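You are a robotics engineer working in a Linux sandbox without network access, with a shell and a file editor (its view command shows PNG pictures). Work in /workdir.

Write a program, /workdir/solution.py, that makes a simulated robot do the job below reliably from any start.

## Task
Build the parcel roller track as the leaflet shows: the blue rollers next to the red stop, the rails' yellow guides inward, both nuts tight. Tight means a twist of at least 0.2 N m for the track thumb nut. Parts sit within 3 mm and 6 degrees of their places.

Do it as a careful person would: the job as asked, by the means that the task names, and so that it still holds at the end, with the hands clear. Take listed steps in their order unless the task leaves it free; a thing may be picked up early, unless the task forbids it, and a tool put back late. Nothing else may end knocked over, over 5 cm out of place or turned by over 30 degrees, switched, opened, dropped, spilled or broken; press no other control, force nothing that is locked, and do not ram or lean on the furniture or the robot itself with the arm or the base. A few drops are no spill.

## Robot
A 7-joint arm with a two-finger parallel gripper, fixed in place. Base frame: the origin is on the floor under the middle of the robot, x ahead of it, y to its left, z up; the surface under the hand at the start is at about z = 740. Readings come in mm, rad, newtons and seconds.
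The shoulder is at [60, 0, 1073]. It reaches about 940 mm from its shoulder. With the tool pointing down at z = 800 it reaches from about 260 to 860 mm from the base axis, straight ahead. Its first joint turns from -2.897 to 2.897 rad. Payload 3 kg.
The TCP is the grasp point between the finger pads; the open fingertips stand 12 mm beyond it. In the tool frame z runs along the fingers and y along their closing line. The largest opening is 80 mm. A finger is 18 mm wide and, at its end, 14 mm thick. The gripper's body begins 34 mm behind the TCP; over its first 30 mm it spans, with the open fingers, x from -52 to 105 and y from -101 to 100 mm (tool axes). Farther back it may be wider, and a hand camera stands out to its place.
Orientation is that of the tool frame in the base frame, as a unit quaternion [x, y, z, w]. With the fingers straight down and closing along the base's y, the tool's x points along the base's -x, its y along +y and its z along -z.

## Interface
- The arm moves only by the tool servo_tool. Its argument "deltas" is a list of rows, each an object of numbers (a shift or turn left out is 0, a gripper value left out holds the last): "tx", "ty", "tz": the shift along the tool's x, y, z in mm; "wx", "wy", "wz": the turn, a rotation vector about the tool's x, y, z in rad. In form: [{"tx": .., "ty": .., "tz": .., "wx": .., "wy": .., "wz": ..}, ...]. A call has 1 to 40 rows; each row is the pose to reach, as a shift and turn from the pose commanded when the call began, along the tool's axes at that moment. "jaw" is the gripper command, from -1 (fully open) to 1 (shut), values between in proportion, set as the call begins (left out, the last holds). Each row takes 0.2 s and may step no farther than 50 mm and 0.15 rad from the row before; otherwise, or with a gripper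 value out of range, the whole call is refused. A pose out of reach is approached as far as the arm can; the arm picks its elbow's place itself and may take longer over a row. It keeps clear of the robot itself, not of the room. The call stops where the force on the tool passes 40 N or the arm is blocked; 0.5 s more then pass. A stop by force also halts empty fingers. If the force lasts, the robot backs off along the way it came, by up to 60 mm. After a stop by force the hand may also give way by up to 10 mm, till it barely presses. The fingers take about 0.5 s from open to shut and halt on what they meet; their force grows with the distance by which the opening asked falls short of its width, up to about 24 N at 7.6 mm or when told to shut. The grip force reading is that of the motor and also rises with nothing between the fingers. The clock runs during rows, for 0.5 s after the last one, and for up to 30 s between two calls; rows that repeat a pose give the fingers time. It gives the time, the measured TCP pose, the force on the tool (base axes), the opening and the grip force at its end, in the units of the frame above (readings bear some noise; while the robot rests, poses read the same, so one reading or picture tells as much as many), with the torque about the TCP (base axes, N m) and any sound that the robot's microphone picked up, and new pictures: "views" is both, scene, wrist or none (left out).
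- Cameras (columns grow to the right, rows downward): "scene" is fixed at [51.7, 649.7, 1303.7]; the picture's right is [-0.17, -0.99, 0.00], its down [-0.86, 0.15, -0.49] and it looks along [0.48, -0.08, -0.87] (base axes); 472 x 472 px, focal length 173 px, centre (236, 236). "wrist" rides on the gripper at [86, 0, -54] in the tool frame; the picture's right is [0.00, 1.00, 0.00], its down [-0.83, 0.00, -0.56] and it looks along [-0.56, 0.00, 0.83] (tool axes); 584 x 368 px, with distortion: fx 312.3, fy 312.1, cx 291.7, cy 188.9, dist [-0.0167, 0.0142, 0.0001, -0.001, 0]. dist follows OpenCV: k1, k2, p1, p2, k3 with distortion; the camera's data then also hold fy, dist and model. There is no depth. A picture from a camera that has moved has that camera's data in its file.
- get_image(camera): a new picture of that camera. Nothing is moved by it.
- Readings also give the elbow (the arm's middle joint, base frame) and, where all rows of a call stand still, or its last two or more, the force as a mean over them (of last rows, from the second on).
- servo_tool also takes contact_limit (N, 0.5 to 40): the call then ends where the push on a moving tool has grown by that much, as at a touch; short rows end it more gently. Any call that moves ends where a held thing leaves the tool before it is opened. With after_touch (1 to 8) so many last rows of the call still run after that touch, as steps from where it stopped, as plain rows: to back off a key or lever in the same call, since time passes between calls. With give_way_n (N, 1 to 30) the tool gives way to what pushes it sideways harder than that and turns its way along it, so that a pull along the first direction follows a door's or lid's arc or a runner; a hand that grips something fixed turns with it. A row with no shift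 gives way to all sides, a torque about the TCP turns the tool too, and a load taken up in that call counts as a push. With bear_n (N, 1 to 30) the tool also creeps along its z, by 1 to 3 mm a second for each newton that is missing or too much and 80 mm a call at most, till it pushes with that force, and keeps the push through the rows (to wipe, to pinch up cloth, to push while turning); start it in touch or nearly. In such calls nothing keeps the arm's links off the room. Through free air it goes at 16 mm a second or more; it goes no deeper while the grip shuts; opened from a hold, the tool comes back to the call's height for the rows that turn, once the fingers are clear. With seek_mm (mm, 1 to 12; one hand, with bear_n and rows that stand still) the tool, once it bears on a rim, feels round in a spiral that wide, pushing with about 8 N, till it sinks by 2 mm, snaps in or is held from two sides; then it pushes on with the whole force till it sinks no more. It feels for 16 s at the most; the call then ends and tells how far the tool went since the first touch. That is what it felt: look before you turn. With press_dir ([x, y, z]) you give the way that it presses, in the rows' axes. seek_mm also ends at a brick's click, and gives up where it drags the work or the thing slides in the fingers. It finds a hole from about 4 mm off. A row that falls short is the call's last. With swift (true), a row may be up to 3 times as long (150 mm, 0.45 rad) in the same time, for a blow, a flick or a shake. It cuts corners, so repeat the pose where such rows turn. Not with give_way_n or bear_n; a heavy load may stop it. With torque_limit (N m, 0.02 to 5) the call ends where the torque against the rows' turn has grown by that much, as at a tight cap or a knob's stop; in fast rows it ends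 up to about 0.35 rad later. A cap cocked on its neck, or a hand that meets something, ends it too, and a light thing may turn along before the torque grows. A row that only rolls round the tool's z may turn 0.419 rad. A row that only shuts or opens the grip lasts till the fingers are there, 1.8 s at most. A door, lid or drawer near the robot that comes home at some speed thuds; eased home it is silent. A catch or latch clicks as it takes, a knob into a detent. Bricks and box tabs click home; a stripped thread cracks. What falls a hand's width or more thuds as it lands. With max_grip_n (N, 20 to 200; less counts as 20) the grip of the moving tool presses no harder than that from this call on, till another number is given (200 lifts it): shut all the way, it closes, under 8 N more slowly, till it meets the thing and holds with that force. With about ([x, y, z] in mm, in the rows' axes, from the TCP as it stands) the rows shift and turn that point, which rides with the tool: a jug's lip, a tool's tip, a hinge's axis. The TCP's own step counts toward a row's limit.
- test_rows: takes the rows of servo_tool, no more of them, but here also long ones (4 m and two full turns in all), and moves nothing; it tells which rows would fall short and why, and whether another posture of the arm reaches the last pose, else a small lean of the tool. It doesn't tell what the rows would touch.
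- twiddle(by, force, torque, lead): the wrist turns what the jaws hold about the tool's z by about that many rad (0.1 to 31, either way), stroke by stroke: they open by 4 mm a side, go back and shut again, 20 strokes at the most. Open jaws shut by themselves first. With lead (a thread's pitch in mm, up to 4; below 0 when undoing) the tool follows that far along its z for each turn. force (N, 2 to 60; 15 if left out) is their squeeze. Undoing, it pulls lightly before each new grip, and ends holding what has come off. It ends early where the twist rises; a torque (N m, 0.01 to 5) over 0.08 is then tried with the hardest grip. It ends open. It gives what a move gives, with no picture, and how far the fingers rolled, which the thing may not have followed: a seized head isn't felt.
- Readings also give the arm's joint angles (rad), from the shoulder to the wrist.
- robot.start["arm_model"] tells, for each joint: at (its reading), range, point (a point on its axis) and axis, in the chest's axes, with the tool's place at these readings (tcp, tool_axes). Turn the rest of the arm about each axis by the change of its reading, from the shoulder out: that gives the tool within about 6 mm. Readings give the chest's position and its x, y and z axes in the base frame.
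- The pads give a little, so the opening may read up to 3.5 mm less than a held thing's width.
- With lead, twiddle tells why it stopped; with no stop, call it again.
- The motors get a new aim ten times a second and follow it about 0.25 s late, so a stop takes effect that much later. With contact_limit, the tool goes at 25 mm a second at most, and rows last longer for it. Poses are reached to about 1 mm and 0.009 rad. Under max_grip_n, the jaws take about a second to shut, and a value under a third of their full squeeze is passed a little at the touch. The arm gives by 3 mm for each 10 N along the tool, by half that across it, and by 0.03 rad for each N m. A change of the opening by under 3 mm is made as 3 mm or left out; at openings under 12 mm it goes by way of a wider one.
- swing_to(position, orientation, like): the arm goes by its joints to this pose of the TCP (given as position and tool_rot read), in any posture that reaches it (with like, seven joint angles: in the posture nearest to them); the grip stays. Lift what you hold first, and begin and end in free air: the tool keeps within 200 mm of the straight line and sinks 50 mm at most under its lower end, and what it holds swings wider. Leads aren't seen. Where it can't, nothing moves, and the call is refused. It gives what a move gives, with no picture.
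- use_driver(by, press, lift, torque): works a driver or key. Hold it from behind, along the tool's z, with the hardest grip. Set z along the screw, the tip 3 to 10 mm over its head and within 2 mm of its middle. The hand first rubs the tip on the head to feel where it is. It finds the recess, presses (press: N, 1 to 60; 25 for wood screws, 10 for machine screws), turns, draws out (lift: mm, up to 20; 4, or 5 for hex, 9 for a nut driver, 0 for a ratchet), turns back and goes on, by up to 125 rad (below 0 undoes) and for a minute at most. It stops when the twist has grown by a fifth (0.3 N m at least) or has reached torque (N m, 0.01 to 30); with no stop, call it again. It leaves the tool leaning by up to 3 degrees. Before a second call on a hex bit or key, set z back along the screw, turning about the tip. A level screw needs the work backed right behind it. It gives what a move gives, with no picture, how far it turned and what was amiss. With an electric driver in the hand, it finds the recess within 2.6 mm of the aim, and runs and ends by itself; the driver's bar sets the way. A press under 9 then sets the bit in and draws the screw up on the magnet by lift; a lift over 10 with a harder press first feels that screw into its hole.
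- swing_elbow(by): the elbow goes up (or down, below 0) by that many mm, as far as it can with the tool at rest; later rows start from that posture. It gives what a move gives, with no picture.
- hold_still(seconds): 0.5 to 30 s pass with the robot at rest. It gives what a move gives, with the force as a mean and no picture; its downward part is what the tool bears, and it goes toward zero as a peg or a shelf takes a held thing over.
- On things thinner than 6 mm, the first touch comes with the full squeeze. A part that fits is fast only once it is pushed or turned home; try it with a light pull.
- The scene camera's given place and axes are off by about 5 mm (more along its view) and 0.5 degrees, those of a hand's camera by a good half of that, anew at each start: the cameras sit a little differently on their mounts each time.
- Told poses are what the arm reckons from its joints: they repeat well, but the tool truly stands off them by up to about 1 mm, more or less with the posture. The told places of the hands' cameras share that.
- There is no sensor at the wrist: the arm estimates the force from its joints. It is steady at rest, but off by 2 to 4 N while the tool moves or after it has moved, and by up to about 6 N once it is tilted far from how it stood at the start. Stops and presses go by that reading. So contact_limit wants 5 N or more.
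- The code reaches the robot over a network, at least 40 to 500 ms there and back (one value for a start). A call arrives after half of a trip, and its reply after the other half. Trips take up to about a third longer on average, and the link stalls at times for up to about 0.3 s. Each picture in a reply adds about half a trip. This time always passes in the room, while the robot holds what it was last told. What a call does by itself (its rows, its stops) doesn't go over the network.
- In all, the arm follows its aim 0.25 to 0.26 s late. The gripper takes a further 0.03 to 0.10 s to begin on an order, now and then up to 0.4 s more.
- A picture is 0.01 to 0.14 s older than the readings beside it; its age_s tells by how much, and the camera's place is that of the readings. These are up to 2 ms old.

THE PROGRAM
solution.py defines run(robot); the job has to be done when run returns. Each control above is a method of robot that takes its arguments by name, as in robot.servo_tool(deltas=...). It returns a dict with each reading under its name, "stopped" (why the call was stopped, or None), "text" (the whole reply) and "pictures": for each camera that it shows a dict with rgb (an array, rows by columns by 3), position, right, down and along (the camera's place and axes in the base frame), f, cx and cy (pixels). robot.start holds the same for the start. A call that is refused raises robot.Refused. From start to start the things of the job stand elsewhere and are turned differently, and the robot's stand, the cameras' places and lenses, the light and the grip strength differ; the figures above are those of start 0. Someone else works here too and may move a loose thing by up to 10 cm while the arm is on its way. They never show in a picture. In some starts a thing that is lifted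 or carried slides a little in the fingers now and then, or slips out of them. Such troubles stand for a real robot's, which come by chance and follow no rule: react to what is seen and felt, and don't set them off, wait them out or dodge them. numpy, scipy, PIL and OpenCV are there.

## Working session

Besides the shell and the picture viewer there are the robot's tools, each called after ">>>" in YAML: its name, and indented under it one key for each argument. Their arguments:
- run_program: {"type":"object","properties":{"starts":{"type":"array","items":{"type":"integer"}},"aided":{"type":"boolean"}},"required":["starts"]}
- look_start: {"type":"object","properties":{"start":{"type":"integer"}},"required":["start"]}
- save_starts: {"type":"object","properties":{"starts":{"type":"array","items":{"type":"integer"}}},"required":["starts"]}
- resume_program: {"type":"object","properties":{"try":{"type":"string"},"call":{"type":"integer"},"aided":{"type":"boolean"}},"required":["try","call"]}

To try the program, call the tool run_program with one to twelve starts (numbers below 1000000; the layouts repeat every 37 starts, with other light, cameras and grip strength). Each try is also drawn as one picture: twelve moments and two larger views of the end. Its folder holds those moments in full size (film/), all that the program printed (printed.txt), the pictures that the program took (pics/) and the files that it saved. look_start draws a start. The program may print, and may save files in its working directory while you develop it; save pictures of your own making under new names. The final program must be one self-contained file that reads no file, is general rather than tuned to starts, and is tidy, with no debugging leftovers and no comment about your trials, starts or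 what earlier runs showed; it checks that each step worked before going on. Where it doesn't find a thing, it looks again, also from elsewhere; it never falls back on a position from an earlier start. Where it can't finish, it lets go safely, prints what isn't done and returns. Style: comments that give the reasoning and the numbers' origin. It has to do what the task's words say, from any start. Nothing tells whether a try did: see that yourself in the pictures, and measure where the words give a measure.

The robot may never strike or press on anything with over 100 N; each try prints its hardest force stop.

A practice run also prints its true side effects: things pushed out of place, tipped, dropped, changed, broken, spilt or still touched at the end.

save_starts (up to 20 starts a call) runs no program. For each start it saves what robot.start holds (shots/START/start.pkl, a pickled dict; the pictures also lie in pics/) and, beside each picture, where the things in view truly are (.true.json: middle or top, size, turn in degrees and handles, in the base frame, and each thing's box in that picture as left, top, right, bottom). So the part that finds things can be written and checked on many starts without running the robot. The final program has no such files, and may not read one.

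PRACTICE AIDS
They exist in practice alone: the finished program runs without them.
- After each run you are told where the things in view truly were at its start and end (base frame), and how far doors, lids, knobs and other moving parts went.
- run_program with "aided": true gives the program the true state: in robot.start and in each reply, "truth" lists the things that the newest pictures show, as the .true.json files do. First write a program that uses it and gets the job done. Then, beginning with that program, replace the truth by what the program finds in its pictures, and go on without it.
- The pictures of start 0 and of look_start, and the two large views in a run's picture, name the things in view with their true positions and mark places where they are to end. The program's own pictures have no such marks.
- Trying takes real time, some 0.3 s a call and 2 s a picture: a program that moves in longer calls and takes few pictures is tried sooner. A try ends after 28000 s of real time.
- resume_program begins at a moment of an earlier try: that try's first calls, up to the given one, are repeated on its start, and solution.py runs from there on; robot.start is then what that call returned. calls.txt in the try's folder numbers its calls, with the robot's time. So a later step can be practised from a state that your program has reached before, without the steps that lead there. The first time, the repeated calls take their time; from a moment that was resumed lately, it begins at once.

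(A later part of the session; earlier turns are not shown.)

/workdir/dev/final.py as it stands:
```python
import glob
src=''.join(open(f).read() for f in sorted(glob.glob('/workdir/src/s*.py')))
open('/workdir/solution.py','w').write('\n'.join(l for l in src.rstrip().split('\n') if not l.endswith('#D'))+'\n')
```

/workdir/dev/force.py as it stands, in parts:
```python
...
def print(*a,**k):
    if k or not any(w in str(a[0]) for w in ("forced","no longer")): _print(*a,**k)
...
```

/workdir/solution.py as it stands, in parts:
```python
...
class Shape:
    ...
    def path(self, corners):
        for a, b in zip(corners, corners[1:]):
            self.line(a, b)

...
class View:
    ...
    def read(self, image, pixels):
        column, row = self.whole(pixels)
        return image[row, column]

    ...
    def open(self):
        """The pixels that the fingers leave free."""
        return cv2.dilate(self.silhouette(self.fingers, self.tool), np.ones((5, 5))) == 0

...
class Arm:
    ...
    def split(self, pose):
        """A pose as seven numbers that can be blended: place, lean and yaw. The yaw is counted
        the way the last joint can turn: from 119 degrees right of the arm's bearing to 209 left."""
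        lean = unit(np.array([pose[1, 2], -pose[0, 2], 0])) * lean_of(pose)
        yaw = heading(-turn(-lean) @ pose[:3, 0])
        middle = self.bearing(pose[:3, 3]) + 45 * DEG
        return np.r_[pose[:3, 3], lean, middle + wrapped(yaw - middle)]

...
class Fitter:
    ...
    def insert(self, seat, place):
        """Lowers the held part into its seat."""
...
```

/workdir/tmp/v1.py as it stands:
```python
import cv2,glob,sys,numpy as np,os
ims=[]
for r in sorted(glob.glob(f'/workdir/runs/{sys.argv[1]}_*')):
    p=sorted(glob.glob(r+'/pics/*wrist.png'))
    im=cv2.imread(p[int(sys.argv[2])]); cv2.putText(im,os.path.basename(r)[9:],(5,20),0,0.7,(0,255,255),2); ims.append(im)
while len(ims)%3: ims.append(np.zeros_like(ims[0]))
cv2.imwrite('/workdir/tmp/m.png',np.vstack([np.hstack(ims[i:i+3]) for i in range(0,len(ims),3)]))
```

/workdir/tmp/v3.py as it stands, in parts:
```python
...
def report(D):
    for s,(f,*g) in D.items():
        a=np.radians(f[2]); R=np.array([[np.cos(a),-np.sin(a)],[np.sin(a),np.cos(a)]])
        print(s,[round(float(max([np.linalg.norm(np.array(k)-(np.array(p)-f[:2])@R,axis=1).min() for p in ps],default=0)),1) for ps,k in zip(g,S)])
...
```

```bash
cd /workdir && python dev/final.py && cp solution.py dev/final_v2.py && diff dev/final_v1.py solution.py; awk 'length>120' solution.py; grep -n "note(\|#D\|pickle\|open(" solution.py; python - <<'E'
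import random,glob
used={int(d.split('start')[1]) for d in glob.glob('runs/*_start*')}
random.seed(20261226); lay=list(range(37)); random.shuffle(lay)
S=[]
for l in lay:
    s=l+37*random.randrange(100,27000)
    assert s not in used and s<1e6; S.append(s)
print(S[:12],S[12:24],S[24:36],S[36:],sep='\n')
E
```

```text
999a1000
> MID_YAW = 45 * DEG                        # the last joint turns from 119 degrees right of the arm's bearing to 209 left
1045,1047c1046,1048
<     def split(self, pose):
<         """A pose as seven numbers that can be blended: place, lean and yaw. The yaw is counted
<         the way the last joint can turn: from 119 degrees right of the arm's bearing to 209 left."""
---
>     def split(self, pose, middle=MID_YAW):
>         """A pose as seven numbers that can be blended: place, lean and yaw. The yaw is
>         counted within half a turn of this middle, which is reckoned from the arm's bearing."""
1050c1051
<         middle = self.bearing(pose[:3, 3]) + 45 * DEG
---
>         middle = middle + self.bearing(pose[:3, 3])
1077c1078,1082
<         a, b = self.split(start), self.split(goal)
---
>         # With the elbow's help, turning a nut may leave the hand beyond the last joint's range.
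>         # That joint's reading tells on which side, and so which way leads back.
>         wound = self.split(self.pose, -self.reply["joint angles"][6])[6] - self.bearing(self.pose[:3, 3])
>         middle = np.clip(MID_YAW, wound - 160 * DEG, wound + 160 * DEG)
>         a, b = self.split(start, middle), self.split(goal, middle)
1171,1173c1176,1179
<         """A minute of turning what is between the fingers clockwise, along a thread of 1 mm (M6).
<         Returns how far the fingers rolled, and the twist at which that ended (0 if it didn't)."""
<         self.reply = self.robot.twiddle(by=25, force=15, torque=torque, lead=1.0)
---
>         """Turns what is between the fingers clockwise, along a thread of 1 mm (M6); by four strokes only,
>         because the hand sags by up to 0.4 mm at each. Returns how far the fingers rolled, and the twist
>         at which that ended (0 if it didn't)."""
>         self.reply = self.robot.twiddle(by=10, force=15, torque=torque, lead=1.0)
1286a1293
>         self.goes = 0                     # how often a nut has been turned up to where it resists
1787,1789c1794,1796
< # The twist, in N m, that counts as tight after each minute of turning; the 6.4 turns take three. The arm
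< # may read up to 0.2 more than the nut gets, but weak fingers slip a little before it reads 0.4.
< TWISTS = (0.4, 0.4, 0.4, 0.4, 0.4, 0.36, 0.33, 0.3)
---
> # The twist, in N m, that counts as tight at each go. The arm may read up to 0.2 more
> # than the nut gets, but weak fingers slip a little before it reads 0.4.
> TWISTS = (0.4, 0.4, 0.4, 0.36, 0.33, 0.3)
1895c1902,1903
<             if arm.sink(home + 2.5, contact_limit=10):        # it has met a rim: feel round for the way in
---
>             # On a rim, or jammed 2 mm short (which takes only 7 N), it feels round for the way in.
>             if arm.sink(home + 2.5, contact_limit=10) or arm.pose[2, 3] > home + 4.5:
1986,1987c1994,1995
<         def tool_at(yaw):                 # the pads on the upper 12 mm, which is the head
<             return pose_of(apply(bench.frame.pose @ seat.pose, Z * (31 + seat.thread)), facing(yaw))
---
>         def tool_at(yaw):                 # the fingers on the upper 9 mm of the head, their tips 4 mm over the guide
>             return pose_of(apply(bench.frame.pose @ seat.pose, Z * (33.5 + seat.thread)), facing(yaw))
1988a1997
>         bench.limber()
1990,1991c1999,2001
<         for enough in TWISTS:
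<             arm.settle(tool_at(arm.split(arm.pose)[6]), 0.5)
---
>         for _ in range(12):               # running down its 6.4 turns takes four of these
>             tool = tool_at(arm.split(arm.pose)[6])
>             arm.settle(tool, 0.5)
1994c2004,2007
<             if twist >= enough:
---
>             firm = twist >= TWISTS[min(seat.goes, len(TWISTS) - 1)]
>             seat.goes += twist > 0
>             # The open fingers have 5 mm of room. Pulled aside by nearly that, one may have caught on the guide.
>             if firm or norm((arm.pose - tool)[:2, 3]) > 4:
1998c2011
<         seat.thread, seat.part = 0, None
---
>         seat.part = None
2000c2013
<         seat.tight = twist >= enough and bool(seat.part) and seat.thread < 2.5
---
>         seat.tight = firm and bool(seat.part) and seat.thread < 2.5
568:    def open(self):
[270683, 17444, 18034, 7689, 656252, 920842, 878448, 276981, 178053, 320505, 294869, 869841]
[810076, 55444, 966575, 533915, 816925, 338246, 767697, 722203, 901860, 261455, 978701, 716827]
[159804, 614935, 870014, 591405, 46225, 178898, 870949, 843826, 589509, 633126, 679125, 350989]
[310218]
```

```bash
cd /workdir && sed -i 's/(M6); by four strokes only,/(M6); by a few strokes only,/' src/s5_arm.py && python dev/final.py && cp solution.py dev/final_v2.py && python -c "import ast;ast.parse(open('solution.py').read())" && grep -n "few strokes" solution.py
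```

```text
1176:        """Turns what is between the fingers clockwise, along a thread of 1 mm (M6); by a few strokes only,
```

>>> run_program:
  starts: [270683,17444,18034,7689,656252,920842,878448,276981,178053,320505,294869,869841]

```text
start 270683: the program ran to its end; ended at 1161 s after 341 calls; force stops 0; side effects: none; picture: runs/053_start270683/film.png
truly, at the start (base frame, mm): track frame middle [367.0, 619.0, 769.0], turned -53.0 degrees; bearing block middle [247.0, 346.0, 751.0], turned -39.0 degrees; bearing block middle [337.0, 270.0, 751.0], turned -6.0 degrees; bearing block middle [401.0, 224.0, 751.0], turned -38.0 degrees; bearing block middle [448.0, 246.0, 751.0], turned -53.0 degrees; bearing block middle [254.0, 383.0, 751.0], turned -39.0 degrees; bearing block middle [513.0, 417.0, 751.0], turned -59.0 degrees; bearing block middle [504.0, 482.0, 751.0], turned -30.0 degrees; bearing block middle [463.0, 407.0, 751.0], turned -29.0 degrees; steel roller middle [67.0, 720.0, 759.0], turned 46.0 degrees; steel roller middle [106.0, 760.0, 759.0], turned 46.0 degrees; steel roller middle [183.0, 841.0, 759.0], turned 46.0 degrees; blue brake roller middle [28.0, 680.0, 759.0], turned 46.0 degrees; blue brake roller middle [144.0, 801.0, 759.0], turned 46.0 degrees; guide rail middle [136.0, 495.0, 751.0], turned -47.0 degrees; guide rail middle [237.0, 518.0, 751.0], turned -54.0 degrees
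truly, at the end (base frame, mm): track frame middle [366.0, 619.0, 769.0], turned -53.0 degrees; bearing block middle [448.0, 618.0, 771.0], turned -53.0 degrees; bearing block middle [417.0, 657.0, 771.0], turned -53.0 degrees; bearing block middle [357.0, 737.0, 771.0], turned 127.0 degrees; bearing block middle [387.0, 697.0, 771.0], turned -53.0 degrees; steel roller middle [366.0, 619.0, 777.0], turned -53.0 degrees; steel roller middle [336.0, 658.0, 777.0], turned -53.0 degrees; steel roller middle [306.0, 698.0, 777.0], turned -53.0 degrees; blue brake roller middle [397.0, 579.0, 777.0], turned -53.0 degrees; guide rail middle [424.0, 662.0, 793.0], turned -53.0 degrees; guide rail middle [309.0, 575.0, 793.0], turned 127.0 degrees; track thumb nut middle [303.0, 570.0, 802.0], turned -80.0 degrees; track thumb nut middle [430.0, 667.0, 802.0], turned -104.0 degrees; ribbed board middle [105.0, 760.0, 745.0], turned -44.0 degrees; track leaflet middle [587.0, 767.0, 873.0], turned -45.0 degrees
block at -100 in the far wall: the part slipped out of the fingers
The track is built and both nuts are tight.

start 17444: the program ran to its end; ended at 1266 s after 337 calls; force stops 0; side effects: none; picture: runs/053_start17444/film.png
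truly, at the start (base frame, mm): track frame middle [349.0, 577.0, 769.0], turned -37.0 degrees; bearing block middle [339.0, 282.0, 751.0], turned -40.0 degrees; bearing block middle [381.0, 252.0, 751.0], turned -23.0 degrees; bearing block middle [432.0, 235.0, 751.0], turned -15.0 degrees; bearing block middle [405.0, 349.0, 751.0], turned -75.0 degrees; bearing block middle [410.0, 284.0, 751.0], turned -57.0 degrees; bearing block middle [436.0, 391.0, 751.0], turned -43.0 degrees; bearing block middle [366.0, 320.0, 751.0], turned -54.0 degrees; bearing block middle [525.0, 266.0, 751.0], turned -71.0 degrees; bearing block middle [463.0, 436.0, 751.0], turned -41.0 degrees; steel roller middle [124.0, 718.0, 759.0], turned 50.0 degrees; steel roller middle [160.0, 760.0, 759.0], turned 50.0 degrees; steel roller middle [233.0, 846.0, 759.0], turned 50.0 degrees; blue brake roller middle [88.0, 675.0, 759.0], turned 50.0 degrees; blue brake roller middle [196.0, 803.0, 759.0], turned 50.0 degrees; guide rail middle [131.0, 474.0, 751.0], turned -44.0 degrees
truly, at the end (base frame, mm): track frame middle [347.0, 575.0, 769.0], turned -38.0 degrees; bearing block middle [387.0, 626.0, 771.0], turned -38.0 degrees; bearing block middle [426.0, 595.0, 771.0], turned -38.0 degrees; bearing block middle [347.0, 656.0, 771.0], turned -37.0 degrees; bearing block middle [308.0, 687.0, 771.0], turned -38.0 degrees; steel roller middle [348.0, 575.0, 777.0], turned -38.0 degrees; steel roller middle [307.0, 606.0, 777.0], turned -38.0 degrees; steel roller middle [269.0, 636.0, 777.0], turned 142.0 degrees; blue brake roller middle [387.0, 545.0, 777.0], turned -38.0 degrees; guide rail middle [391.0, 632.0, 793.0], turned -38.0 degrees; guide rail middle [304.0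, 518.0, 793.0], turned 142.0 degrees; red end stop middle [449.0, 496.0, 777.0], turned -38.0 degrees; track thumb nut middle [298.0, 512.0, 802.0], turned 15.0 degrees; track thumb nut middle [396.0, 638.0, 802.0], turned -54.0 degrees; ribbed board middle [161.0, 762.0, 745.0], turned -40.0 degrees; track leaflet middle [578.0, 739.0, 873.0], turned -35.0 degrees
The track is built and both nuts are tight.

start 18034: the program ran to its end; ended at 1052 s after 353 calls; force stops 0; side effects: none; picture: runs/053_start18034/film.png
truly, at the start (base frame, mm): track frame middle [339.0, 615.0, 769.0], turned -47.0 degrees; bearing block middle [288.0, 324.0, 751.0], turned -50.0 degrees; bearing block middle [360.0, 214.0, 751.0], turned -40.0 degrees; bearing block middle [328.0, 290.0, 751.0], turned -72.0 degrees; bearing block middle [395.0, 342.0, 751.0], turned -51.0 degrees; bearing block middle [419.0, 273.0, 751.0], turned -45.0 degrees; bearing block middle [442.0, 238.0, 751.0], turned -42.0 degrees; bearing block middle [513.0, 456.0, 751.0], turned -14.0 degrees; bearing block middle [416.0, 394.0, 751.0], turned -47.0 degrees; bearing block middle [487.0, 352.0, 751.0], turned -78.0 degrees; bearing block middle [467.0, 386.0, 751.0], turned -34.0 degrees; steel roller middle [76.0, 691.0, 759.0], turned 58.0 degrees; steel roller middle [105.0, 738.0, 759.0], turned 58.0 degrees; steel roller middle [165.0, 833.0, 759.0], turned 58.0 degrees; blue brake roller middle [46.0, 643.0, 759.0], turned 58.0 degrees; blue brake roller middle [135.0, 786.0, 759.0], turned 58.0 degrees
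truly, at the end (base frame, mm): track frame middle [338.0, 615.0, 769.0], turned -47.0 degrees; bearing block middle [419.0, 621.0, 771.0], turned -47.0 degrees; bearing block middle [385.0, 658.0, 771.0], turned -47.0 degrees; bearing block middle [351.0, 695.0, 771.0], turned -47.0 degrees; bearing block middle [317.0, 732.0, 771.0], turned 133.0 degrees; steel roller middle [339.0, 615.0, 777.0], turned -47.0 degrees; steel roller middle [304.0, 652.0, 777.0], turned -47.0 degrees; steel roller middle [270.0, 688.0, 777.0], turned -47.0 degrees; blue brake roller middle [373.0, 578.0, 777.0], turned -47.0 degrees; guide rail middle [286.0, 566.0, 793.0], turned 133.0 degrees; guide rail middle [390.0, 664.0, 793.0], turned -47.0 degrees; track thumb nut middle [279.0, 560.0, 802.0], turned -18.0 degrees; track thumb nut middle [397.0, 669.0, 802.0], turned -48.0 degrees; ribbed board middle [105.0, 738.0, 745.0], turned -32.0 degrees; track leaflet middle [515.0, 831.0, 873.0], turned -44.0 degrees
block at 50 in the near wall: the part slipped out of the fingers
The track is built and both nuts are tight.

start 7689: the program ran to its end; ended at 1228 s after 355 calls; force stops 0; side effects: none; picture: runs/053_start7689/film.png
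truly, at the start (base frame, mm): track frame middle [362.0, 591.0, 769.0], turned -44.0 degrees; bearing block middle [325.0, 279.0, 751.0], turned -17.0 degrees; bearing block middle [292.0, 304.0, 751.0], turned -72.0 degrees; bearing block middle [401.0, 251.0, 751.0], turned -37.0 degrees; bearing block middle [410.0, 350.0, 751.0], turned -39.0 degrees; bearing block middle [339.0, 325.0, 751.0], turned -43.0 degrees; bearing block middle [459.0, 238.0, 751.0], turned -31.0 degrees; bearing block middle [484.0, 379.0, 751.0], turned -70.0 degrees; bearing block middle [384.0, 303.0, 751.0], turned -56.0 degrees; bearing block middle [533.0, 416.0, 751.0], turned -13.0 degrees; bearing block middle [366.0, 422.0, 751.0], turned -47.0 degrees; steel roller middle [39.0, 724.0, 759.0], turned 36.0 degrees; steel roller middle [85.0, 757.0, 759.0], turned 36.0 degrees; steel roller middle [175.0, 823.0, 759.0], turned 36.0 degrees; blue brake roller middle [-6.0, 691.0, 759.0], turned 36.0 degrees; blue brake roller middle [130.0, 790.0, 759.0], turned 36.0 degrees
truly, at the end (base frame, mm): track frame middle [362.0, 590.0, 769.0], turned -45.0 degrees; bearing block middle [443.0, 601.0, 771.0], turned -45.0 degrees; bearing block middle [371.0, 671.0, 771.0], turned -45.0 degrees; bearing block middle [407.0, 637.0, 771.0], turned -45.0 degrees; bearing block middle [336.0, 706.0, 771.0], turned -44.0 degrees; steel roller middle [362.0, 590.0, 777.0], turned -45.0 degrees; steel roller middle [326.0, 626.0, 777.0], turned -45.0 degrees; steel roller middle [291.0, 660.0, 777.0], turned -45.0 degrees; blue brake roller middle [398.0, 555.0, 777.0], turned -44.0 degrees; guide rail middle [412.0, 642.0, 793.0], turned -45.0 degrees; guide rail middle [311.0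, 540.0, 793.0], turned 136.0 degrees; track thumb nut middle [306.0, 533.0, 802.0], turned -11.0 degrees; track thumb nut middle [418.0, 648.0, 802.0], turned -53.0 degrees; track leaflet middle [459.0, 840.0, 873.0], turned -53.0 degrees; ribbed board middle [84.0, 756.0, 745.0], turned -54.0 degrees
The track is built and both nuts are tight.

start 656252: the program ran to its end; ended at 1065 s after 333 calls; force stops 0; side effects: none; picture: runs/053_start656252/film.png
truly, at the start (base frame, mm): track frame middle [370.0, 595.0, 769.0], turned -49.0 degrees; bearing block middle [335.0, 271.0, 751.0], turned -75.0 degrees; bearing block middle [354.0, 409.0, 751.0], turned -35.0 degrees; bearing block middle [494.0, 200.0, 751.0], turned -32.0 degrees; bearing block middle [366.0, 298.0, 751.0], turned -40.0 degrees; bearing block middle [405.0, 330.0, 751.0], turned -4.0 degrees; bearing block middle [373.0, 243.0, 751.0], turned -80.0 degrees; bearing block middle [436.0, 394.0, 751.0], turned -45.0 degrees; bearing block middle [448.0, 349.0, 751.0], turned -61.0 degrees; bearing block middle [582.0, 371.0, 751.0], turned -63.0 degrees; bearing block middle [348.0, 363.0, 751.0], turned -30.0 degrees; steel roller middle [73.0, 689.0, 759.0], turned 48.0 degrees; steel roller middle [110.0, 730.0, 759.0], turned 48.0 degrees; steel roller middle [185.0, 814.0, 759.0], turned 48.0 degrees; blue brake roller middle [35.0, 647.0, 759.0], turned 48.0 degrees; blue brake roller middle [148.0, 772.0, 759.0], turned 48.0 degrees
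truly, at the end (base frame, mm): track frame middle [370.0, 594.0, 769.0], turned -49.0 degrees; bearing block middle [451.0, 598.0, 771.0], turned -49.0 degrees; bearing block middle [385.0, 674.0, 771.0], turned -50.0 degrees; bearing block middle [353.0, 712.0, 771.0], turned -50.0 degrees; bearing block middle [418.0, 635.0, 771.0], turned -49.0 degrees; steel roller middle [370.0, 593.0, 777.0], turned -50.0 degrees; steel roller middle [338.0, 632.0, 777.0], turned -49.0 degrees; steel roller middle [305.0, 670.0, 777.0], turned -50.0 degrees; blue brake roller middle [434.0, 519.0, 777.0], turned -49.0 degrees; blue brake roller middle [402.0, 557.0, 777.0], turned -50.0 degrees; guide rail middle [315.0, 547.0, 793.0], turned 131.0 degrees; guide rail middle [424.0, 641.0, 793.0], turned -50.0 degrees; red end stop middle [454.0, 496.0, 777.0], turned 131.0 degrees; track thumb nut middle [309.0, 542.0, 802.0], turned -17.0 degrees; track thumb nut middle [430.0, 646.0, 802.0], turned -87.0 degrees; ribbed board middle [110.0, 731.0, 745.0], turned -42.0 degrees
blue roller at 50: the part slipped out of the fingers
blue roller at 50: the part slipped out of the fingers
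The track is built and both nuts are tight.

start 920842: the program ran to its end; ended at 1186 s after 364 calls; force stops 0; side effects: none; picture: runs/053_start920842/film.png
truly, at the start (base frame, mm): track frame middle [358.0, 608.0, 769.0], turned -39.0 degrees; bearing block middle [275.0, 327.0, 751.0], turned -65.0 degrees; bearing block middle [362.0, 254.0, 751.0], turned -55.0 degrees; bearing block middle [317.0, 269.0, 751.0], turned -9.0 degrees; bearing block middle [349.0, 292.0, 751.0], turned -32.0 degrees; bearing block middle [413.0, 274.0, 751.0], turned -35.0 degrees; bearing block middle [577.0, 286.0, 751.0], turned -15.0 degrees; bearing block middle [417.0, 375.0, 751.0], turned -29.0 degrees; bearing block middle [541.0, 387.0, 751.0], turned -72.0 degrees; bearing block middle [459.0, 231.0, 751.0], turned -17.0 degrees; bearing block middle [547.0, 465.0, 751.0], turned -35.0 degrees; steel roller middle [82.0, 695.0, 759.0], turned 54.0 degrees; steel roller middle [114.0, 741.0, 759.0], turned 54.0 degrees; steel roller middle [180.0, 832.0, 759.0], turned 54.0 degrees; blue brake roller middle [49.0, 650.0, 759.0], turned 54.0 degrees; blue brake roller middle [147.0, 786.0, 759.0], turned 54.0 degrees
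truly, at the end (base frame, mm): track frame middle [357.0, 606.0, 769.0], turned -39.0 degrees; bearing block middle [436.0, 624.0, 771.0], turned -40.0 degrees; bearing block middle [320.0, 719.0, 771.0], turned 141.0 degrees; bearing block middle [358.0, 687.0, 771.0], turned -39.0 degrees; bearing block middle [398.0, 656.0, 771.0], turned -39.0 degrees; steel roller middle [318.0, 638.0, 777.0], turned -39.0 degrees; steel roller middle [358.0, 606.0, 777.0], turned -39.0 degrees; steel roller middle [279.0, 670.0, 777.0], turned -39.0 degrees; blue brake roller middle [396.0, 575.0, 777.0], turned -39.0 degrees; guide rail middle [312.0, 551.0, 793.0], turned 141.0 degrees; guide rail middle [402.0, 663.0, 793.0], turned -39.0 degrees; red end stop middle [457.0, 524.0, 777.0], turned 141.0 degrees; track thumb nut middle [407.0, 668.0, 802.0], turned -112.0 degrees; track thumb nut middle [306.0, 544.0, 802.0], turned -105.0 degrees; track leaflet middle [548.0, 755.0, 873.0], turned -43.0 degrees; ribbed board middle [113.0, 740.0, 745.0], turned -36.0 degrees
block at -100 in the near wall: the part slipped out of the fingers
steel roller at 0: the part slipped out of the fingers
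red stop: the part slipped out of the fingers
The track is built and both nuts are tight.

start 878448: the program ran to its end; ended at 1038 s after 336 calls; force stops 0; side effects: none; picture: runs/053_start878448/film.png
truly, at the start (base frame, mm): track frame middle [386.0, 591.0, 769.0], turned -46.0 degrees; bearing block middle [339.0, 337.0, 751.0], turned -45.0 degrees; bearing block middle [397.0, 260.0, 751.0], turned -64.0 degrees; bearing block middle [553.0, 284.0, 751.0], turned -39.0 degrees; bearing block middle [337.0, 290.0, 751.0], turned -25.0 degrees; bearing block middle [477.0, 375.0, 751.0], turned -37.0 degrees; bearing block middle [429.0, 237.0, 751.0], turned -36.0 degrees; bearing block middle [519.0, 382.0, 751.0], turned -51.0 degrees; bearing block middle [428.0, 348.0, 751.0], turned -51.0 degrees; bearing block middle [423.0, 294.0, 751.0], turned -41.0 degrees; bearing block middle [472.0, 424.0, 751.0], turned -25.0 degrees; steel roller middle [48.0, 722.0, 759.0], turned 21.0 degrees; steel roller middle [101.0, 742.0, 759.0], turned 21.0 degrees; steel roller middle [206.0, 781.0, 759.0], turned 21.0 degrees; blue brake roller middle [-4.0, 703.0, 759.0], turned 21.0 degrees; blue brake roller middle [153.0, 762.0, 759.0], turned 21.0 degrees
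truly, at the end (base frame, mm): track frame middle [385.0, 590.0, 769.0], turned -46.0 degrees; bearing block middle [397.0, 670.0, 771.0], turned -46.0 degrees; bearing block middle [466.0, 599.0, 771.0], turned -46.0 degrees; bearing block middle [431.0, 635.0, 771.0], turned -46.0 degrees; bearing block middle [362.0, 707.0, 771.0], turned 134.0 degrees; steel roller middle [385.0, 591.0, 777.0], turned -46.0 degrees; steel roller middle [351.0, 626.0, 777.0], turned -46.0 degrees; steel roller middle [316.0, 662.0, 777.0], turned -46.0 degrees; blue brake roller middle [420.0, 555.0, 777.0], turned -46.0 degrees; guide rail middle [334.0, 541.0, 793.0], turned 134.0 degrees; guide rail middle [437.0, 641.0, 793.0], turned -46.0 degrees; track thumb nut middle [328.0, 535.0, 802.0], turned -28.0 degrees; track thumb nut middle [443.0, 646.0, 802.0], turned -66.0 degrees; track leaflet middle [579.0, 714.0, 873.0], turned -46.0 degrees; ribbed board middle [101.0, 742.0, 745.0], turned -69.0 degrees
The track is built and both nuts are tight.

start 276981: the program ran to its end; ended at 1113 s after 351 calls; force stops 0; side effects: none; picture: runs/053_start276981/film.png
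truly, at the start (base frame, mm): track frame middle [383.0, 606.0, 769.0], turned -52.0 degrees; bearing block middle [359.0, 315.0, 751.0], turned -56.0 degrees; bearing block middle [384.0, 277.0, 751.0], turned -83.0 degrees; bearing block middle [416.0, 182.0, 751.0], turned -42.0 degrees; bearing block middle [401.0, 356.0, 751.0], turned -79.0 degrees; bearing block middle [434.0, 311.0, 751.0], turned -43.0 degrees; bearing block middle [548.0, 276.0, 751.0], turned -76.0 degrees; bearing block middle [535.0, 426.0, 751.0], turned -17.0 degrees; bearing block middle [493.0, 392.0, 751.0], turned -64.0 degrees; bearing block middle [463.0, 353.0, 751.0], turned -66.0 degrees; bearing block middle [484.0, 438.0, 751.0], turned -50.0 degrees; steel roller middle [79.0, 678.0, 759.0], turned 59.0 degrees; steel roller middle [108.0, 725.0, 759.0], turned 59.0 degrees; steel roller middle [166.0, 821.0, 759.0], turned 59.0 degrees; blue brake roller middle [50.0, 630.0, 759.0], turned 59.0 degrees; blue brake roller middle [137.0, 773.0, 759.0], turned 59.0 degrees
truly, at the end (base frame, mm): track frame middle [383.0, 606.0, 769.0], turned -52.0 degrees; bearing block middle [464.0, 606.0, 771.0], turned -52.0 degrees; bearing block middle [403.0, 685.0, 771.0], turned -52.0 degrees; bearing block middle [433.0, 646.0, 771.0], turned -52.0 degrees; bearing block middle [372.0, 725.0, 771.0], turned -52.0 degrees; steel roller middle [383.0, 606.0, 777.0], turned -52.0 degrees; steel roller middle [352.0, 645.0, 777.0], turned -52.0 degrees; steel roller middle [321.0, 684.0, 777.0], turned -52.0 degrees; blue brake roller middle [413.0, 567.0, 777.0], turned -52.0 degrees; guide rail middle [326.0, 562.0, 793.0], turned 128.0 degrees; guide rail middle [440.0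, 650.0, 793.0], turned -52.0 degrees; track thumb nut middle [446.0, 655.0, 802.0], turned -109.0 degrees; track thumb nut middle [320.0, 557.0, 802.0], turned -11.0 degrees; track leaflet middle [526.0, 791.0, 873.0], turned -49.0 degrees; ribbed board middle [108.0, 726.0, 745.0], turned -31.0 degrees
block at 50 in the far wall: things are no longer where they were
block at 100 in the near wall: the part slipped out of the fingers
blue roller at 100: the part slipped out of the fingers
The track is built and both nuts are tight.

start 178053: the program ran to its end; ended at 904 s after 308 calls; force stops 0; side effects: none; picture: runs/053_start178053/film.png
truly, at the start (base frame, mm): track frame middle [355.0, 569.0, 769.0], turned -40.0 degrees; bearing block middle [315.0, 314.0, 751.0], turned -26.0 degrees; bearing block middle [506.0, 248.0, 751.0], turned -36.0 degrees; bearing block middle [554.0, 227.0, 751.0], turned -54.0 degrees; bearing block middle [399.0, 336.0, 751.0], turned -54.0 degrees; bearing block middle [410.0, 276.0, 751.0], turned -77.0 degrees; bearing block middle [285.0, 350.0, 751.0], turned -15.0 degrees; bearing block middle [550.0, 417.0, 751.0], turned -81.0 degrees; bearing block middle [439.0, 358.0, 751.0], turned -46.0 degrees; bearing block middle [460.0, 419.0, 751.0], turned -51.0 degrees; steel roller middle [61.0, 677.0, 759.0], turned 39.0 degrees; steel roller middle [104.0, 713.0, 759.0], turned 39.0 degrees; steel roller middle [191.0, 783.0, 759.0], turned 39.0 degrees; blue brake roller middle [17.0, 642.0, 759.0], turned 39.0 degrees; blue brake roller middle [148.0, 748.0, 759.0], turned 39.0 degrees; guide rail middle [157.0, 465.0, 751.0], turned -49.0 degrees
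truly, at the end (base frame, mm): track frame middle [355.0, 569.0, 769.0], turned -40.0 degrees; bearing block middle [434.0, 586.0, 771.0], turned -40.0 degrees; bearing block middle [396.0, 618.0, 771.0], turned -40.0 degrees; bearing block middle [358.0, 650.0, 771.0], turned -40.0 degrees; bearing block middle [320.0, 682.0, 771.0], turned -40.0 degrees; steel roller middle [355.0, 569.0, 777.0], turned -40.0 degrees; steel roller middle [317.0, 601.0, 777.0], turned -40.0 degrees; steel roller middle [278.0, 633.0, 777.0], turned -40.0 degrees; blue brake roller middle [393.0, 537.0, 777.0], turned -40.0 degrees; blue brake roller middle [433.0, 505.0, 777.0], turned -40.0 degrees; guide rail middle [310.0, 514.0, 793.0], turned 140.0 degrees; guide rail middle [402.0, 624.0, 793.0], turned -40.0 degrees; red end stop middle [454.0, 486.0, 777.0], turned 140.0 degrees; track thumb nut middle [406.0, 630.0, 802.0], turned -87.0 degrees; track thumb nut middle [303.0, 507.0, 802.0], turned -53.0 degrees; ribbed board middle [104.0, 712.0, 745.0], turned -51.0 degrees
The track is built and both nuts are tight.

start 320505: the program ran to its end; ended at 1230 s after 383 calls; force stops 0; side effects: none; picture: runs/053_start320505/film.png
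truly, at the start (base frame, mm): track frame middle [370.0, 595.0, 769.0], turned -56.0 degrees; bearing block middle [506.0, 250.0, 751.0], turned -61.0 degrees; bearing block middle [472.0, 201.0, 751.0], turned -73.0 degrees; bearing block middle [373.0, 338.0, 751.0], turned -51.0 degrees; bearing block middle [375.0, 248.0, 751.0], turned -32.0 degrees; bearing block middle [392.0, 205.0, 751.0], turned -59.0 degrees; bearing block middle [542.0, 421.0, 751.0], turned -45.0 degrees; bearing block middle [488.0, 307.0, 751.0], turned -72.0 degrees; bearing block middle [437.0, 399.0, 751.0], turned -44.0 degrees; steel roller middle [116.0, 723.0, 759.0], turned 55.0 degrees; steel roller middle [148.0, 769.0, 759.0], turned 55.0 degrees; steel roller middle [212.0, 860.0, 759.0], turned 55.0 degrees; blue brake roller middle [84.0, 677.0, 759.0], turned 55.0 degrees; blue brake roller middle [180.0, 814.0, 759.0], turned 55.0 degrees; guide rail middle [171.0, 469.0, 751.0], turned -42.0 degrees; guide rail middle [240.0, 493.0, 751.0], turned -48.0 degrees
truly, at the end (base frame, mm): track frame middle [370.0, 594.0, 769.0], turned -56.0 degrees; bearing block middle [423.0, 630.0, 771.0], turned -56.0 degrees; bearing block middle [451.0, 588.0, 771.0], turned -56.0 degrees; bearing block middle [395.0, 671.0, 771.0], turned -56.0 degrees; bearing block middle [368.0, 713.0, 771.0], turned 124.0 degrees; steel roller middle [370.0, 594.0, 777.0], turned -56.0 degrees; steel roller middle [343.0, 636.0, 777.0], turned -56.0 degrees; steel roller middle [315.0, 677.0, 777.0], turned 124.0 degrees; blue brake roller middle [397.0, 553.0, 777.0], turned -56.0 degrees; guide rail middle [311.0, 554.0, 793.0], turned 124.0 degrees; guide rail middle [430.0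, 634.0, 793.0], turned -57.0 degrees; track thumb nut middle [436.0, 638.0, 802.0], turned -66.0 degrees; track thumb nut middle [303.0, 550.0, 802.0], turned -79.0 degrees; ribbed board middle [149.0, 770.0, 745.0], turned -35.0 degrees; track leaflet middle [493.0, 846.0, 873.0], turned -50.0 degrees
block at -50 in the near wall: things are no longer where they were
The track is built and both nuts are tight.

start 294869: the program ran to its end; ended at 1130 s after 345 calls; force stops 0; side effects: none; picture: runs/053_start294869/film.png
truly, at the start (base frame, mm): track frame middle [677.0, 177.0, 769.0], turned -76.0 degrees; bearing block middle [463.0, -44.0, 751.0], turned -70.0 degrees; bearing block middle [425.0, -59.0, 751.0], turned -112.0 degrees; bearing block middle [436.0, -110.0, 751.0], turned -62.0 degrees; bearing block middle [407.0, 104.0, 751.0], turned -95.0 degrees; bearing block middle [470.0, -118.0, 751.0], turned -82.0 degrees; bearing block middle [502.0, -75.0, 751.0], turned -101.0 degrees; bearing block middle [509.0, -7.0, 751.0], turned -99.0 degrees; bearing block middle [664.0, -34.0, 751.0], turned -116.0 degrees; bearing block middle [582.0, -81.0, 751.0], turned -72.0 degrees; bearing block middle [635.0, -74.0, 751.0], turned -99.0 degrees; steel roller middle [598.0, 482.0, 759.0], turned 2.0 degrees; steel roller middle [654.0, 484.0, 759.0], turned 2.0 degrees; steel roller middle [766.0, 488.0, 759.0], turned 2.0 degrees; blue brake roller middle [542.0, 480.0, 759.0], turned 2.0 degrees; blue brake roller middle [710.0, 486.0, 759.0], turned 2.0 degrees
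truly, at the end (base frame, mm): track frame middle [677.0, 177.0, 769.0], turned -76.0 degrees; bearing block middle [750.0, 144.0, 771.0], turned -76.0 degrees; bearing block middle [739.0, 193.0, 771.0], turned -76.0 degrees; bearing block middle [727.0, 241.0, 771.0], turned -76.0 degrees; bearing block middle [714.0, 290.0, 771.0], turned -76.0 degrees; steel roller middle [677.0, 177.0, 777.0], turned -76.0 degrees; steel roller middle [664.0, 225.0, 777.0], turned -76.0 degrees; steel roller middle [652.0, 274.0, 777.0], turned -76.0 degrees; blue brake roller middle [689.0, 128.0, 777.0], turned -76.0 degrees; blue brake roller middle [701.0, 81.0, 777.0], turned -76.0 degrees; guide rail middle [607.0, 160.0, 793.0], turned 104.0 degrees; guide rail middle [747.0, 194.0, 793.0], turned -76.0 degrees; red end stop middle [708.0, 51.0, 777.0], turned 104.0 degrees; track thumb nut middle [599.0, 158.0, 802.0], turned -36.0 degrees; track thumb nut middle [754.0, 196.0, 802.0], turned -133.0 degrees; track leaflet middle [955.0, 153.0, 873.0], turned -89.0 degrees
The track is built and both nuts are tight.

start 869841: the program ran to its end; ended at 1214 s after 347 calls; force stops 0; side effects: none; picture: runs/053_start869841/film.png
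truly, at the start (base frame, mm): track frame middle [373.0, 576.0, 769.0], turned -46.0 degrees; bearing block middle [336.0, 373.0, 751.0], turned -17.0 degrees; bearing block middle [348.0, 298.0, 751.0], turned -33.0 degrees; bearing block middle [447.0, 215.0, 751.0], turned -75.0 degrees; bearing block middle [382.0, 395.0, 751.0], turned -57.0 degrees; bearing block middle [422.0, 303.0, 751.0], turned -58.0 degrees; bearing block middle [453.0, 261.0, 751.0], turned -42.0 degrees; bearing block middle [371.0, 352.0, 751.0], turned -18.0 degrees; bearing block middle [479.0, 338.0, 751.0], turned -59.0 degrees; bearing block middle [561.0, 425.0, 751.0], turned -56.0 degrees; bearing block middle [461.0, 389.0, 751.0], turned -39.0 degrees; steel roller middle [28.0, 677.0, 759.0], turned 22.0 degrees; steel roller middle [80.0, 698.0, 759.0], turned 22.0 degrees; steel roller middle [184.0, 739.0, 759.0], turned 22.0 degrees; blue brake roller middle [-24.0, 657.0, 759.0], turned 22.0 degrees; blue brake roller middle [132.0, 718.0, 759.0], turned 22.0 degrees
truly, at the end (base frame, mm): track frame middle [371.0, 574.0, 769.0], turned -46.0 degrees; bearing block middle [349.0, 691.0, 771.0], turned -46.0 degrees; bearing block middle [452.0, 582.0, 771.0], turned -46.0 degrees; bearing block middle [418.0, 619.0, 771.0], turned -46.0 degrees; bearing block middle [383.0, 655.0, 771.0], turned -46.0 degrees; steel roller middle [371.0, 575.0, 777.0], turned -46.0 degrees; steel roller middle [336.0, 611.0, 777.0], turned -46.0 degrees; steel roller middle [302.0, 647.0, 777.0], turned -46.0 degrees; blue brake roller middle [406.0, 538.0, 777.0], turned -46.0 degrees; blue brake roller middle [440.0, 503.0, 777.0], turned -46.0 degrees; guide rail middle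 [319.0, 525.0, 793.0], turned 134.0 degrees; guide rail middle [423.0, 624.0, 793.0], turned -46.0 degrees; red end stop middle [461.0, 481.0, 777.0], turned 134.0 degrees; track thumb nut middle [314.0, 519.0, 802.0], turned -43.0 degrees; track thumb nut middle [429.0, 630.0, 802.0], turned -76.0 degrees; track leaflet middle [491.0, 792.0, 873.0], turned -49.0 degrees
block at 100 in the far wall: the fingers did not get hold of the part
The track is built and both nuts are tight.
```

```bash
cd /workdir && python tmp/v1.py 'runs/053_*' -2; python - <<'E'
import sys; sys.path.insert(0,'tmp')
from v3 import report
print('steel, blue, rails, stop, nuts, blocks (mm off seat; 0 = not listed)')
report({
270683:((366,619,-53),[(366,619),(336,658),(306,698)],[(397,579)],[(424,662),(309,575)],[],[(303,570),(430,667)],[(448,618),(417,657),(357,737),(387,697)]),
17444:((347,575,-38),[(348,575),(307,606),(269,636)],[(387,545)],[(391,632),(304,518)],[(449,496)],[(298,512),(396,638)],[(387,626),(426,595),(347,656),(308,687)]),
18034:((338,615,-47),[(339,615),(304,652),(270,688)],[(373,578)],[(286,566),(390,664)],[],[(279,560),(397,669)],[(419,621),(385,658),(351,695),(317,732)]),
7689:((362,590,-45),[(362,590),(326,626),(291,660)],[(398,555)],[(412,642),(311,540)],[],[(306,533),(418,648)],[(443,601),(371,671),(407,637),(336,706)]),
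656252:((370,594,-49),[(370,593),(338,632),(305,670)],[(434,519),(402,557)],[(315,547),(424,641)],[(454,496)],[(309,542),(430,646)],[(451,598),(385,674),(353,712),(418,635)]),
920842:((357,606,-39),[(318,638),(358,606),(279,670)],[(396,575)],[(312,551),(402,663)],[(457,524)],[(407,668),(306,544)],[(436,624),(320,719),(358,687),(398,656)]),
878448:((385,590,-46),[(385,591),(351,626),(316,662)],[(420,555)],[(334,541),(437,641)],[],[(328,535),(443,646)],[(397,670),(466,599),(431,635),(362,707)]),
276981:((383,606,-52),[(383,606),(352,645),(321,684)],[(413,567)],[(326,562),(440,650)],[],[(446,655),(320,557)],[(464,606),(403,685),(433,646),(372,725)]),
178053:((355,569,-40),[(355,569),(317,601),(278,633)],[(393,537),(433,505)],[(310,514),(402,624)],[(454,486)],[(406,630),(303,507)],[(434,586),(396,618),(358,650),(320,682)]),
320505:((370,594,-56),[(370,594),(343,636),(315,677)],[(397,553)],[(311,554),(430,634)],[],[(436,638),(303,550)],[(423,630),(451,588),(395,671),(368,713)]),
294869:((677,177,-76),[(677,177),(664,225),(652,274)],[(689,128),(701,81)],[(607,160),(747,194)],[(708,51)],[(599,158),(754,196)],[(750,144),(739,193),(727,241),(714,290)]),
869841:((371,574,-46),[(371,575),(336,611),(302,647)],[(406,538),(440,503)],[(319,525),(423,624)],[(461,481)],[(314,519),(429,630)],[(349,691),(452,582),(418,619),(383,655)])})
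E
cmp solution.py dev/final_v2.py && echo same
```

```text
steel, blue, rails, stop, nuts, blocks (mm off seat; 0 = not listed)
270683 [0.9, 0.9, 0.8, 0.0, 1.2, 0.9]
17444 [1.0, 1.0, 1.4, 0.7, 0.3, 0.8]
18034 [1.0, 1.0, 0.7, 0.0, 0.7, 1.1]
7689 [0.9, 0.7, 1.4, 0.0, 1.5, 1.8]
656252 [1.0, 1.7, 0.7, 1.0, 0.8, 1.0]
920842 [1.1, 0.5, 1.1, 0.8, 0.7, 0.8]
878448 [1.0, 1.0, 1.3, 0.0, 0.8, 0.8]
276981 [0.9, 0.9, 0.4, 0.0, 0.3, 0.8]
178053 [0.5, 1.4, 1.3, 0.3, 0.9, 0.6]
320505 [1.1, 1.1, 0.7, 0.0, 1.0, 0.9]
294869 [1.0, 1.0, 0.4, 0.5, 0.7, 1.2]
869841 [1.2, 1.0, 1.0, 0.2, 0.8, 1.6]
same
Traceback (most recent call last):
  File "/workdir/tmp/v1.py", line 7, in <module>
    cv2.imwrite('/workdir/tmp/m.png',np.vstack([np.hstack(ims[i:i+3]) for i in range(0,len(ims),3)]))
                                     ~~~~~~~~~^^^^^^^^^^^^^^^^^^^^^^^^^^^^^^^^^^^^^^^^^^^^^^^^^^^^^^
    return _nx.concatenate(arrs, 0, dtype=dtype, casting=casting)
           ~~~~~~~~~~~~~~~^^^^^^^^^^^^^^^^^^^^^^^^^^^^^^^^^^^^^^^
ValueError: need at least one array to concatenate
```

View /workdir/tmp/m.png

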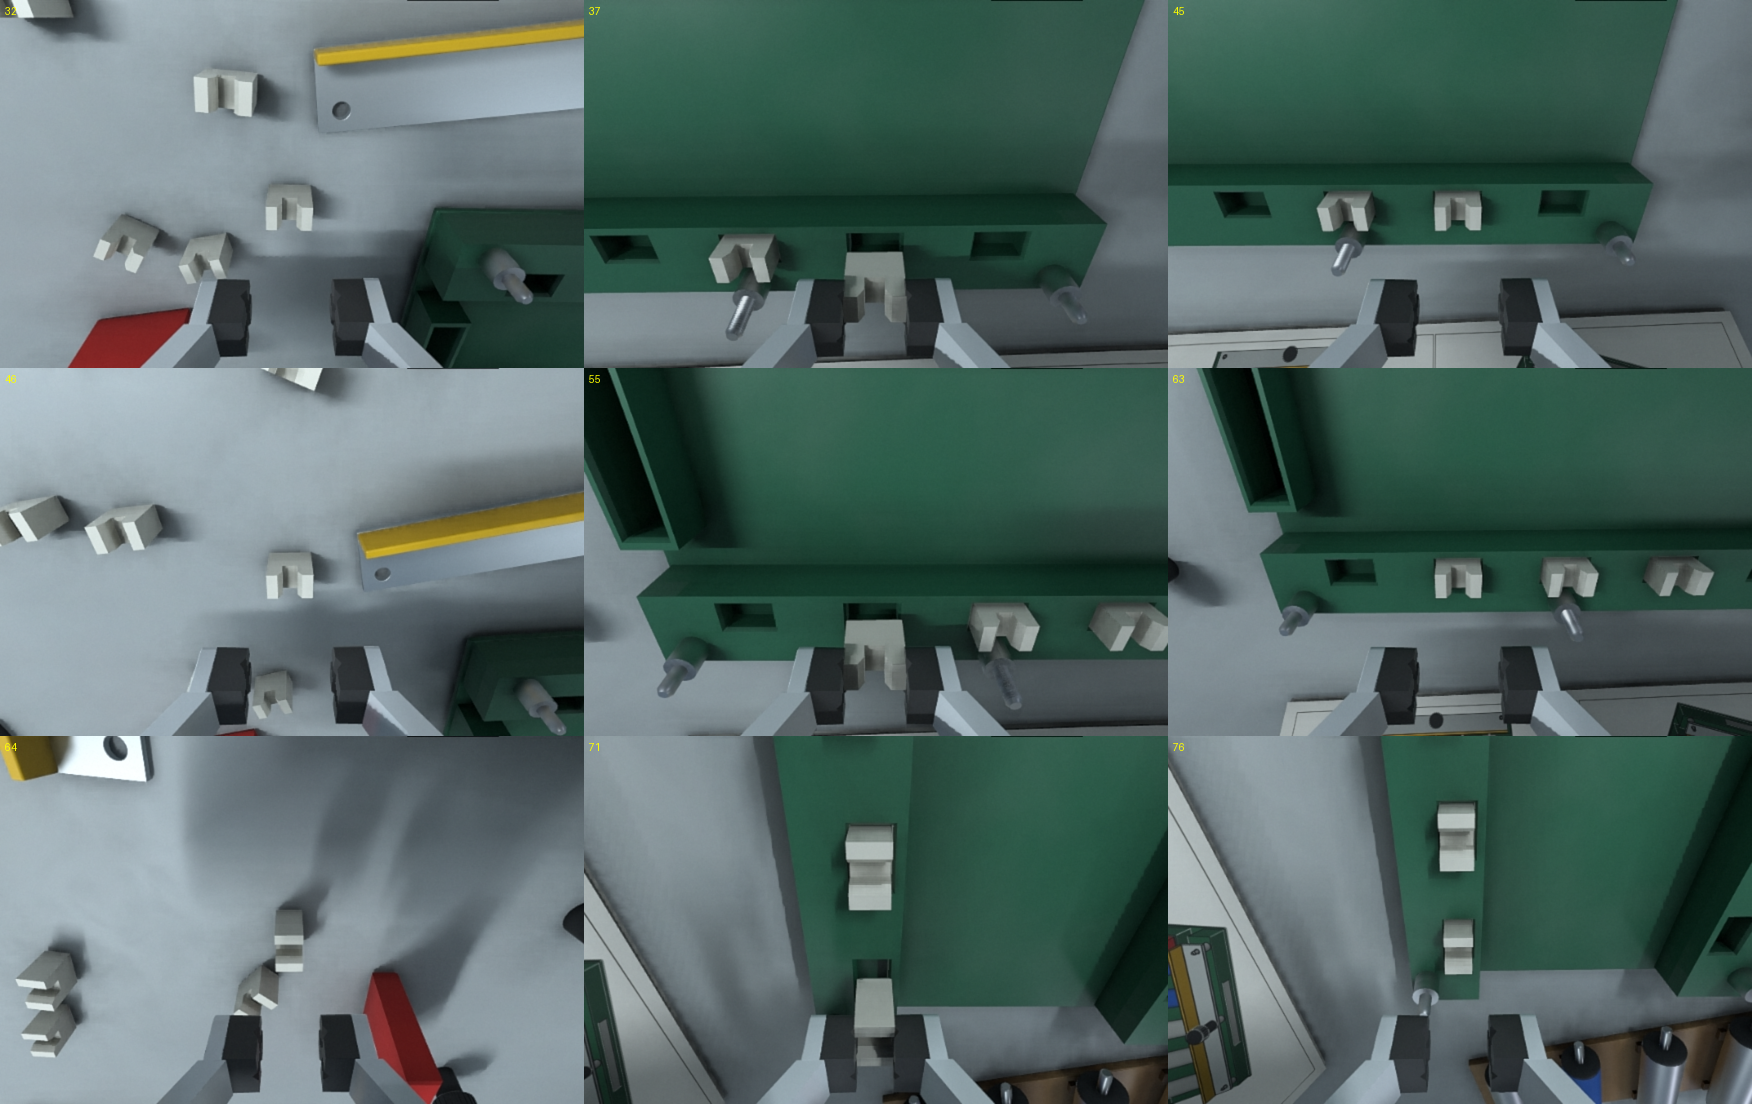

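```bash
cd /workdir && cat > tmp/ends.py <<'E'
import sys,glob
from PIL import Image, ImageDraw
D=sorted(glob.glob(sys.argv[1])); w,h=438,276
M=Image.new('RGB',(w*3,h*((len(D)+2)//3)))
for i,d in enumerate(D):
    im=Image.open(sorted(glob.glob(d+'/pics/*wrist.png'))[-2]).convert('RGB').resize((w,h)); ImageDraw.Draw(im).text((5,5),d.split('start')[1],fill=(255,255,0)); M.paste(im,(w*(i%3),h*(i//3)))
M.save('tmp/m.png')
E
python tmp/ends.py 'runs/053_*'
```

```text
(no output)
```

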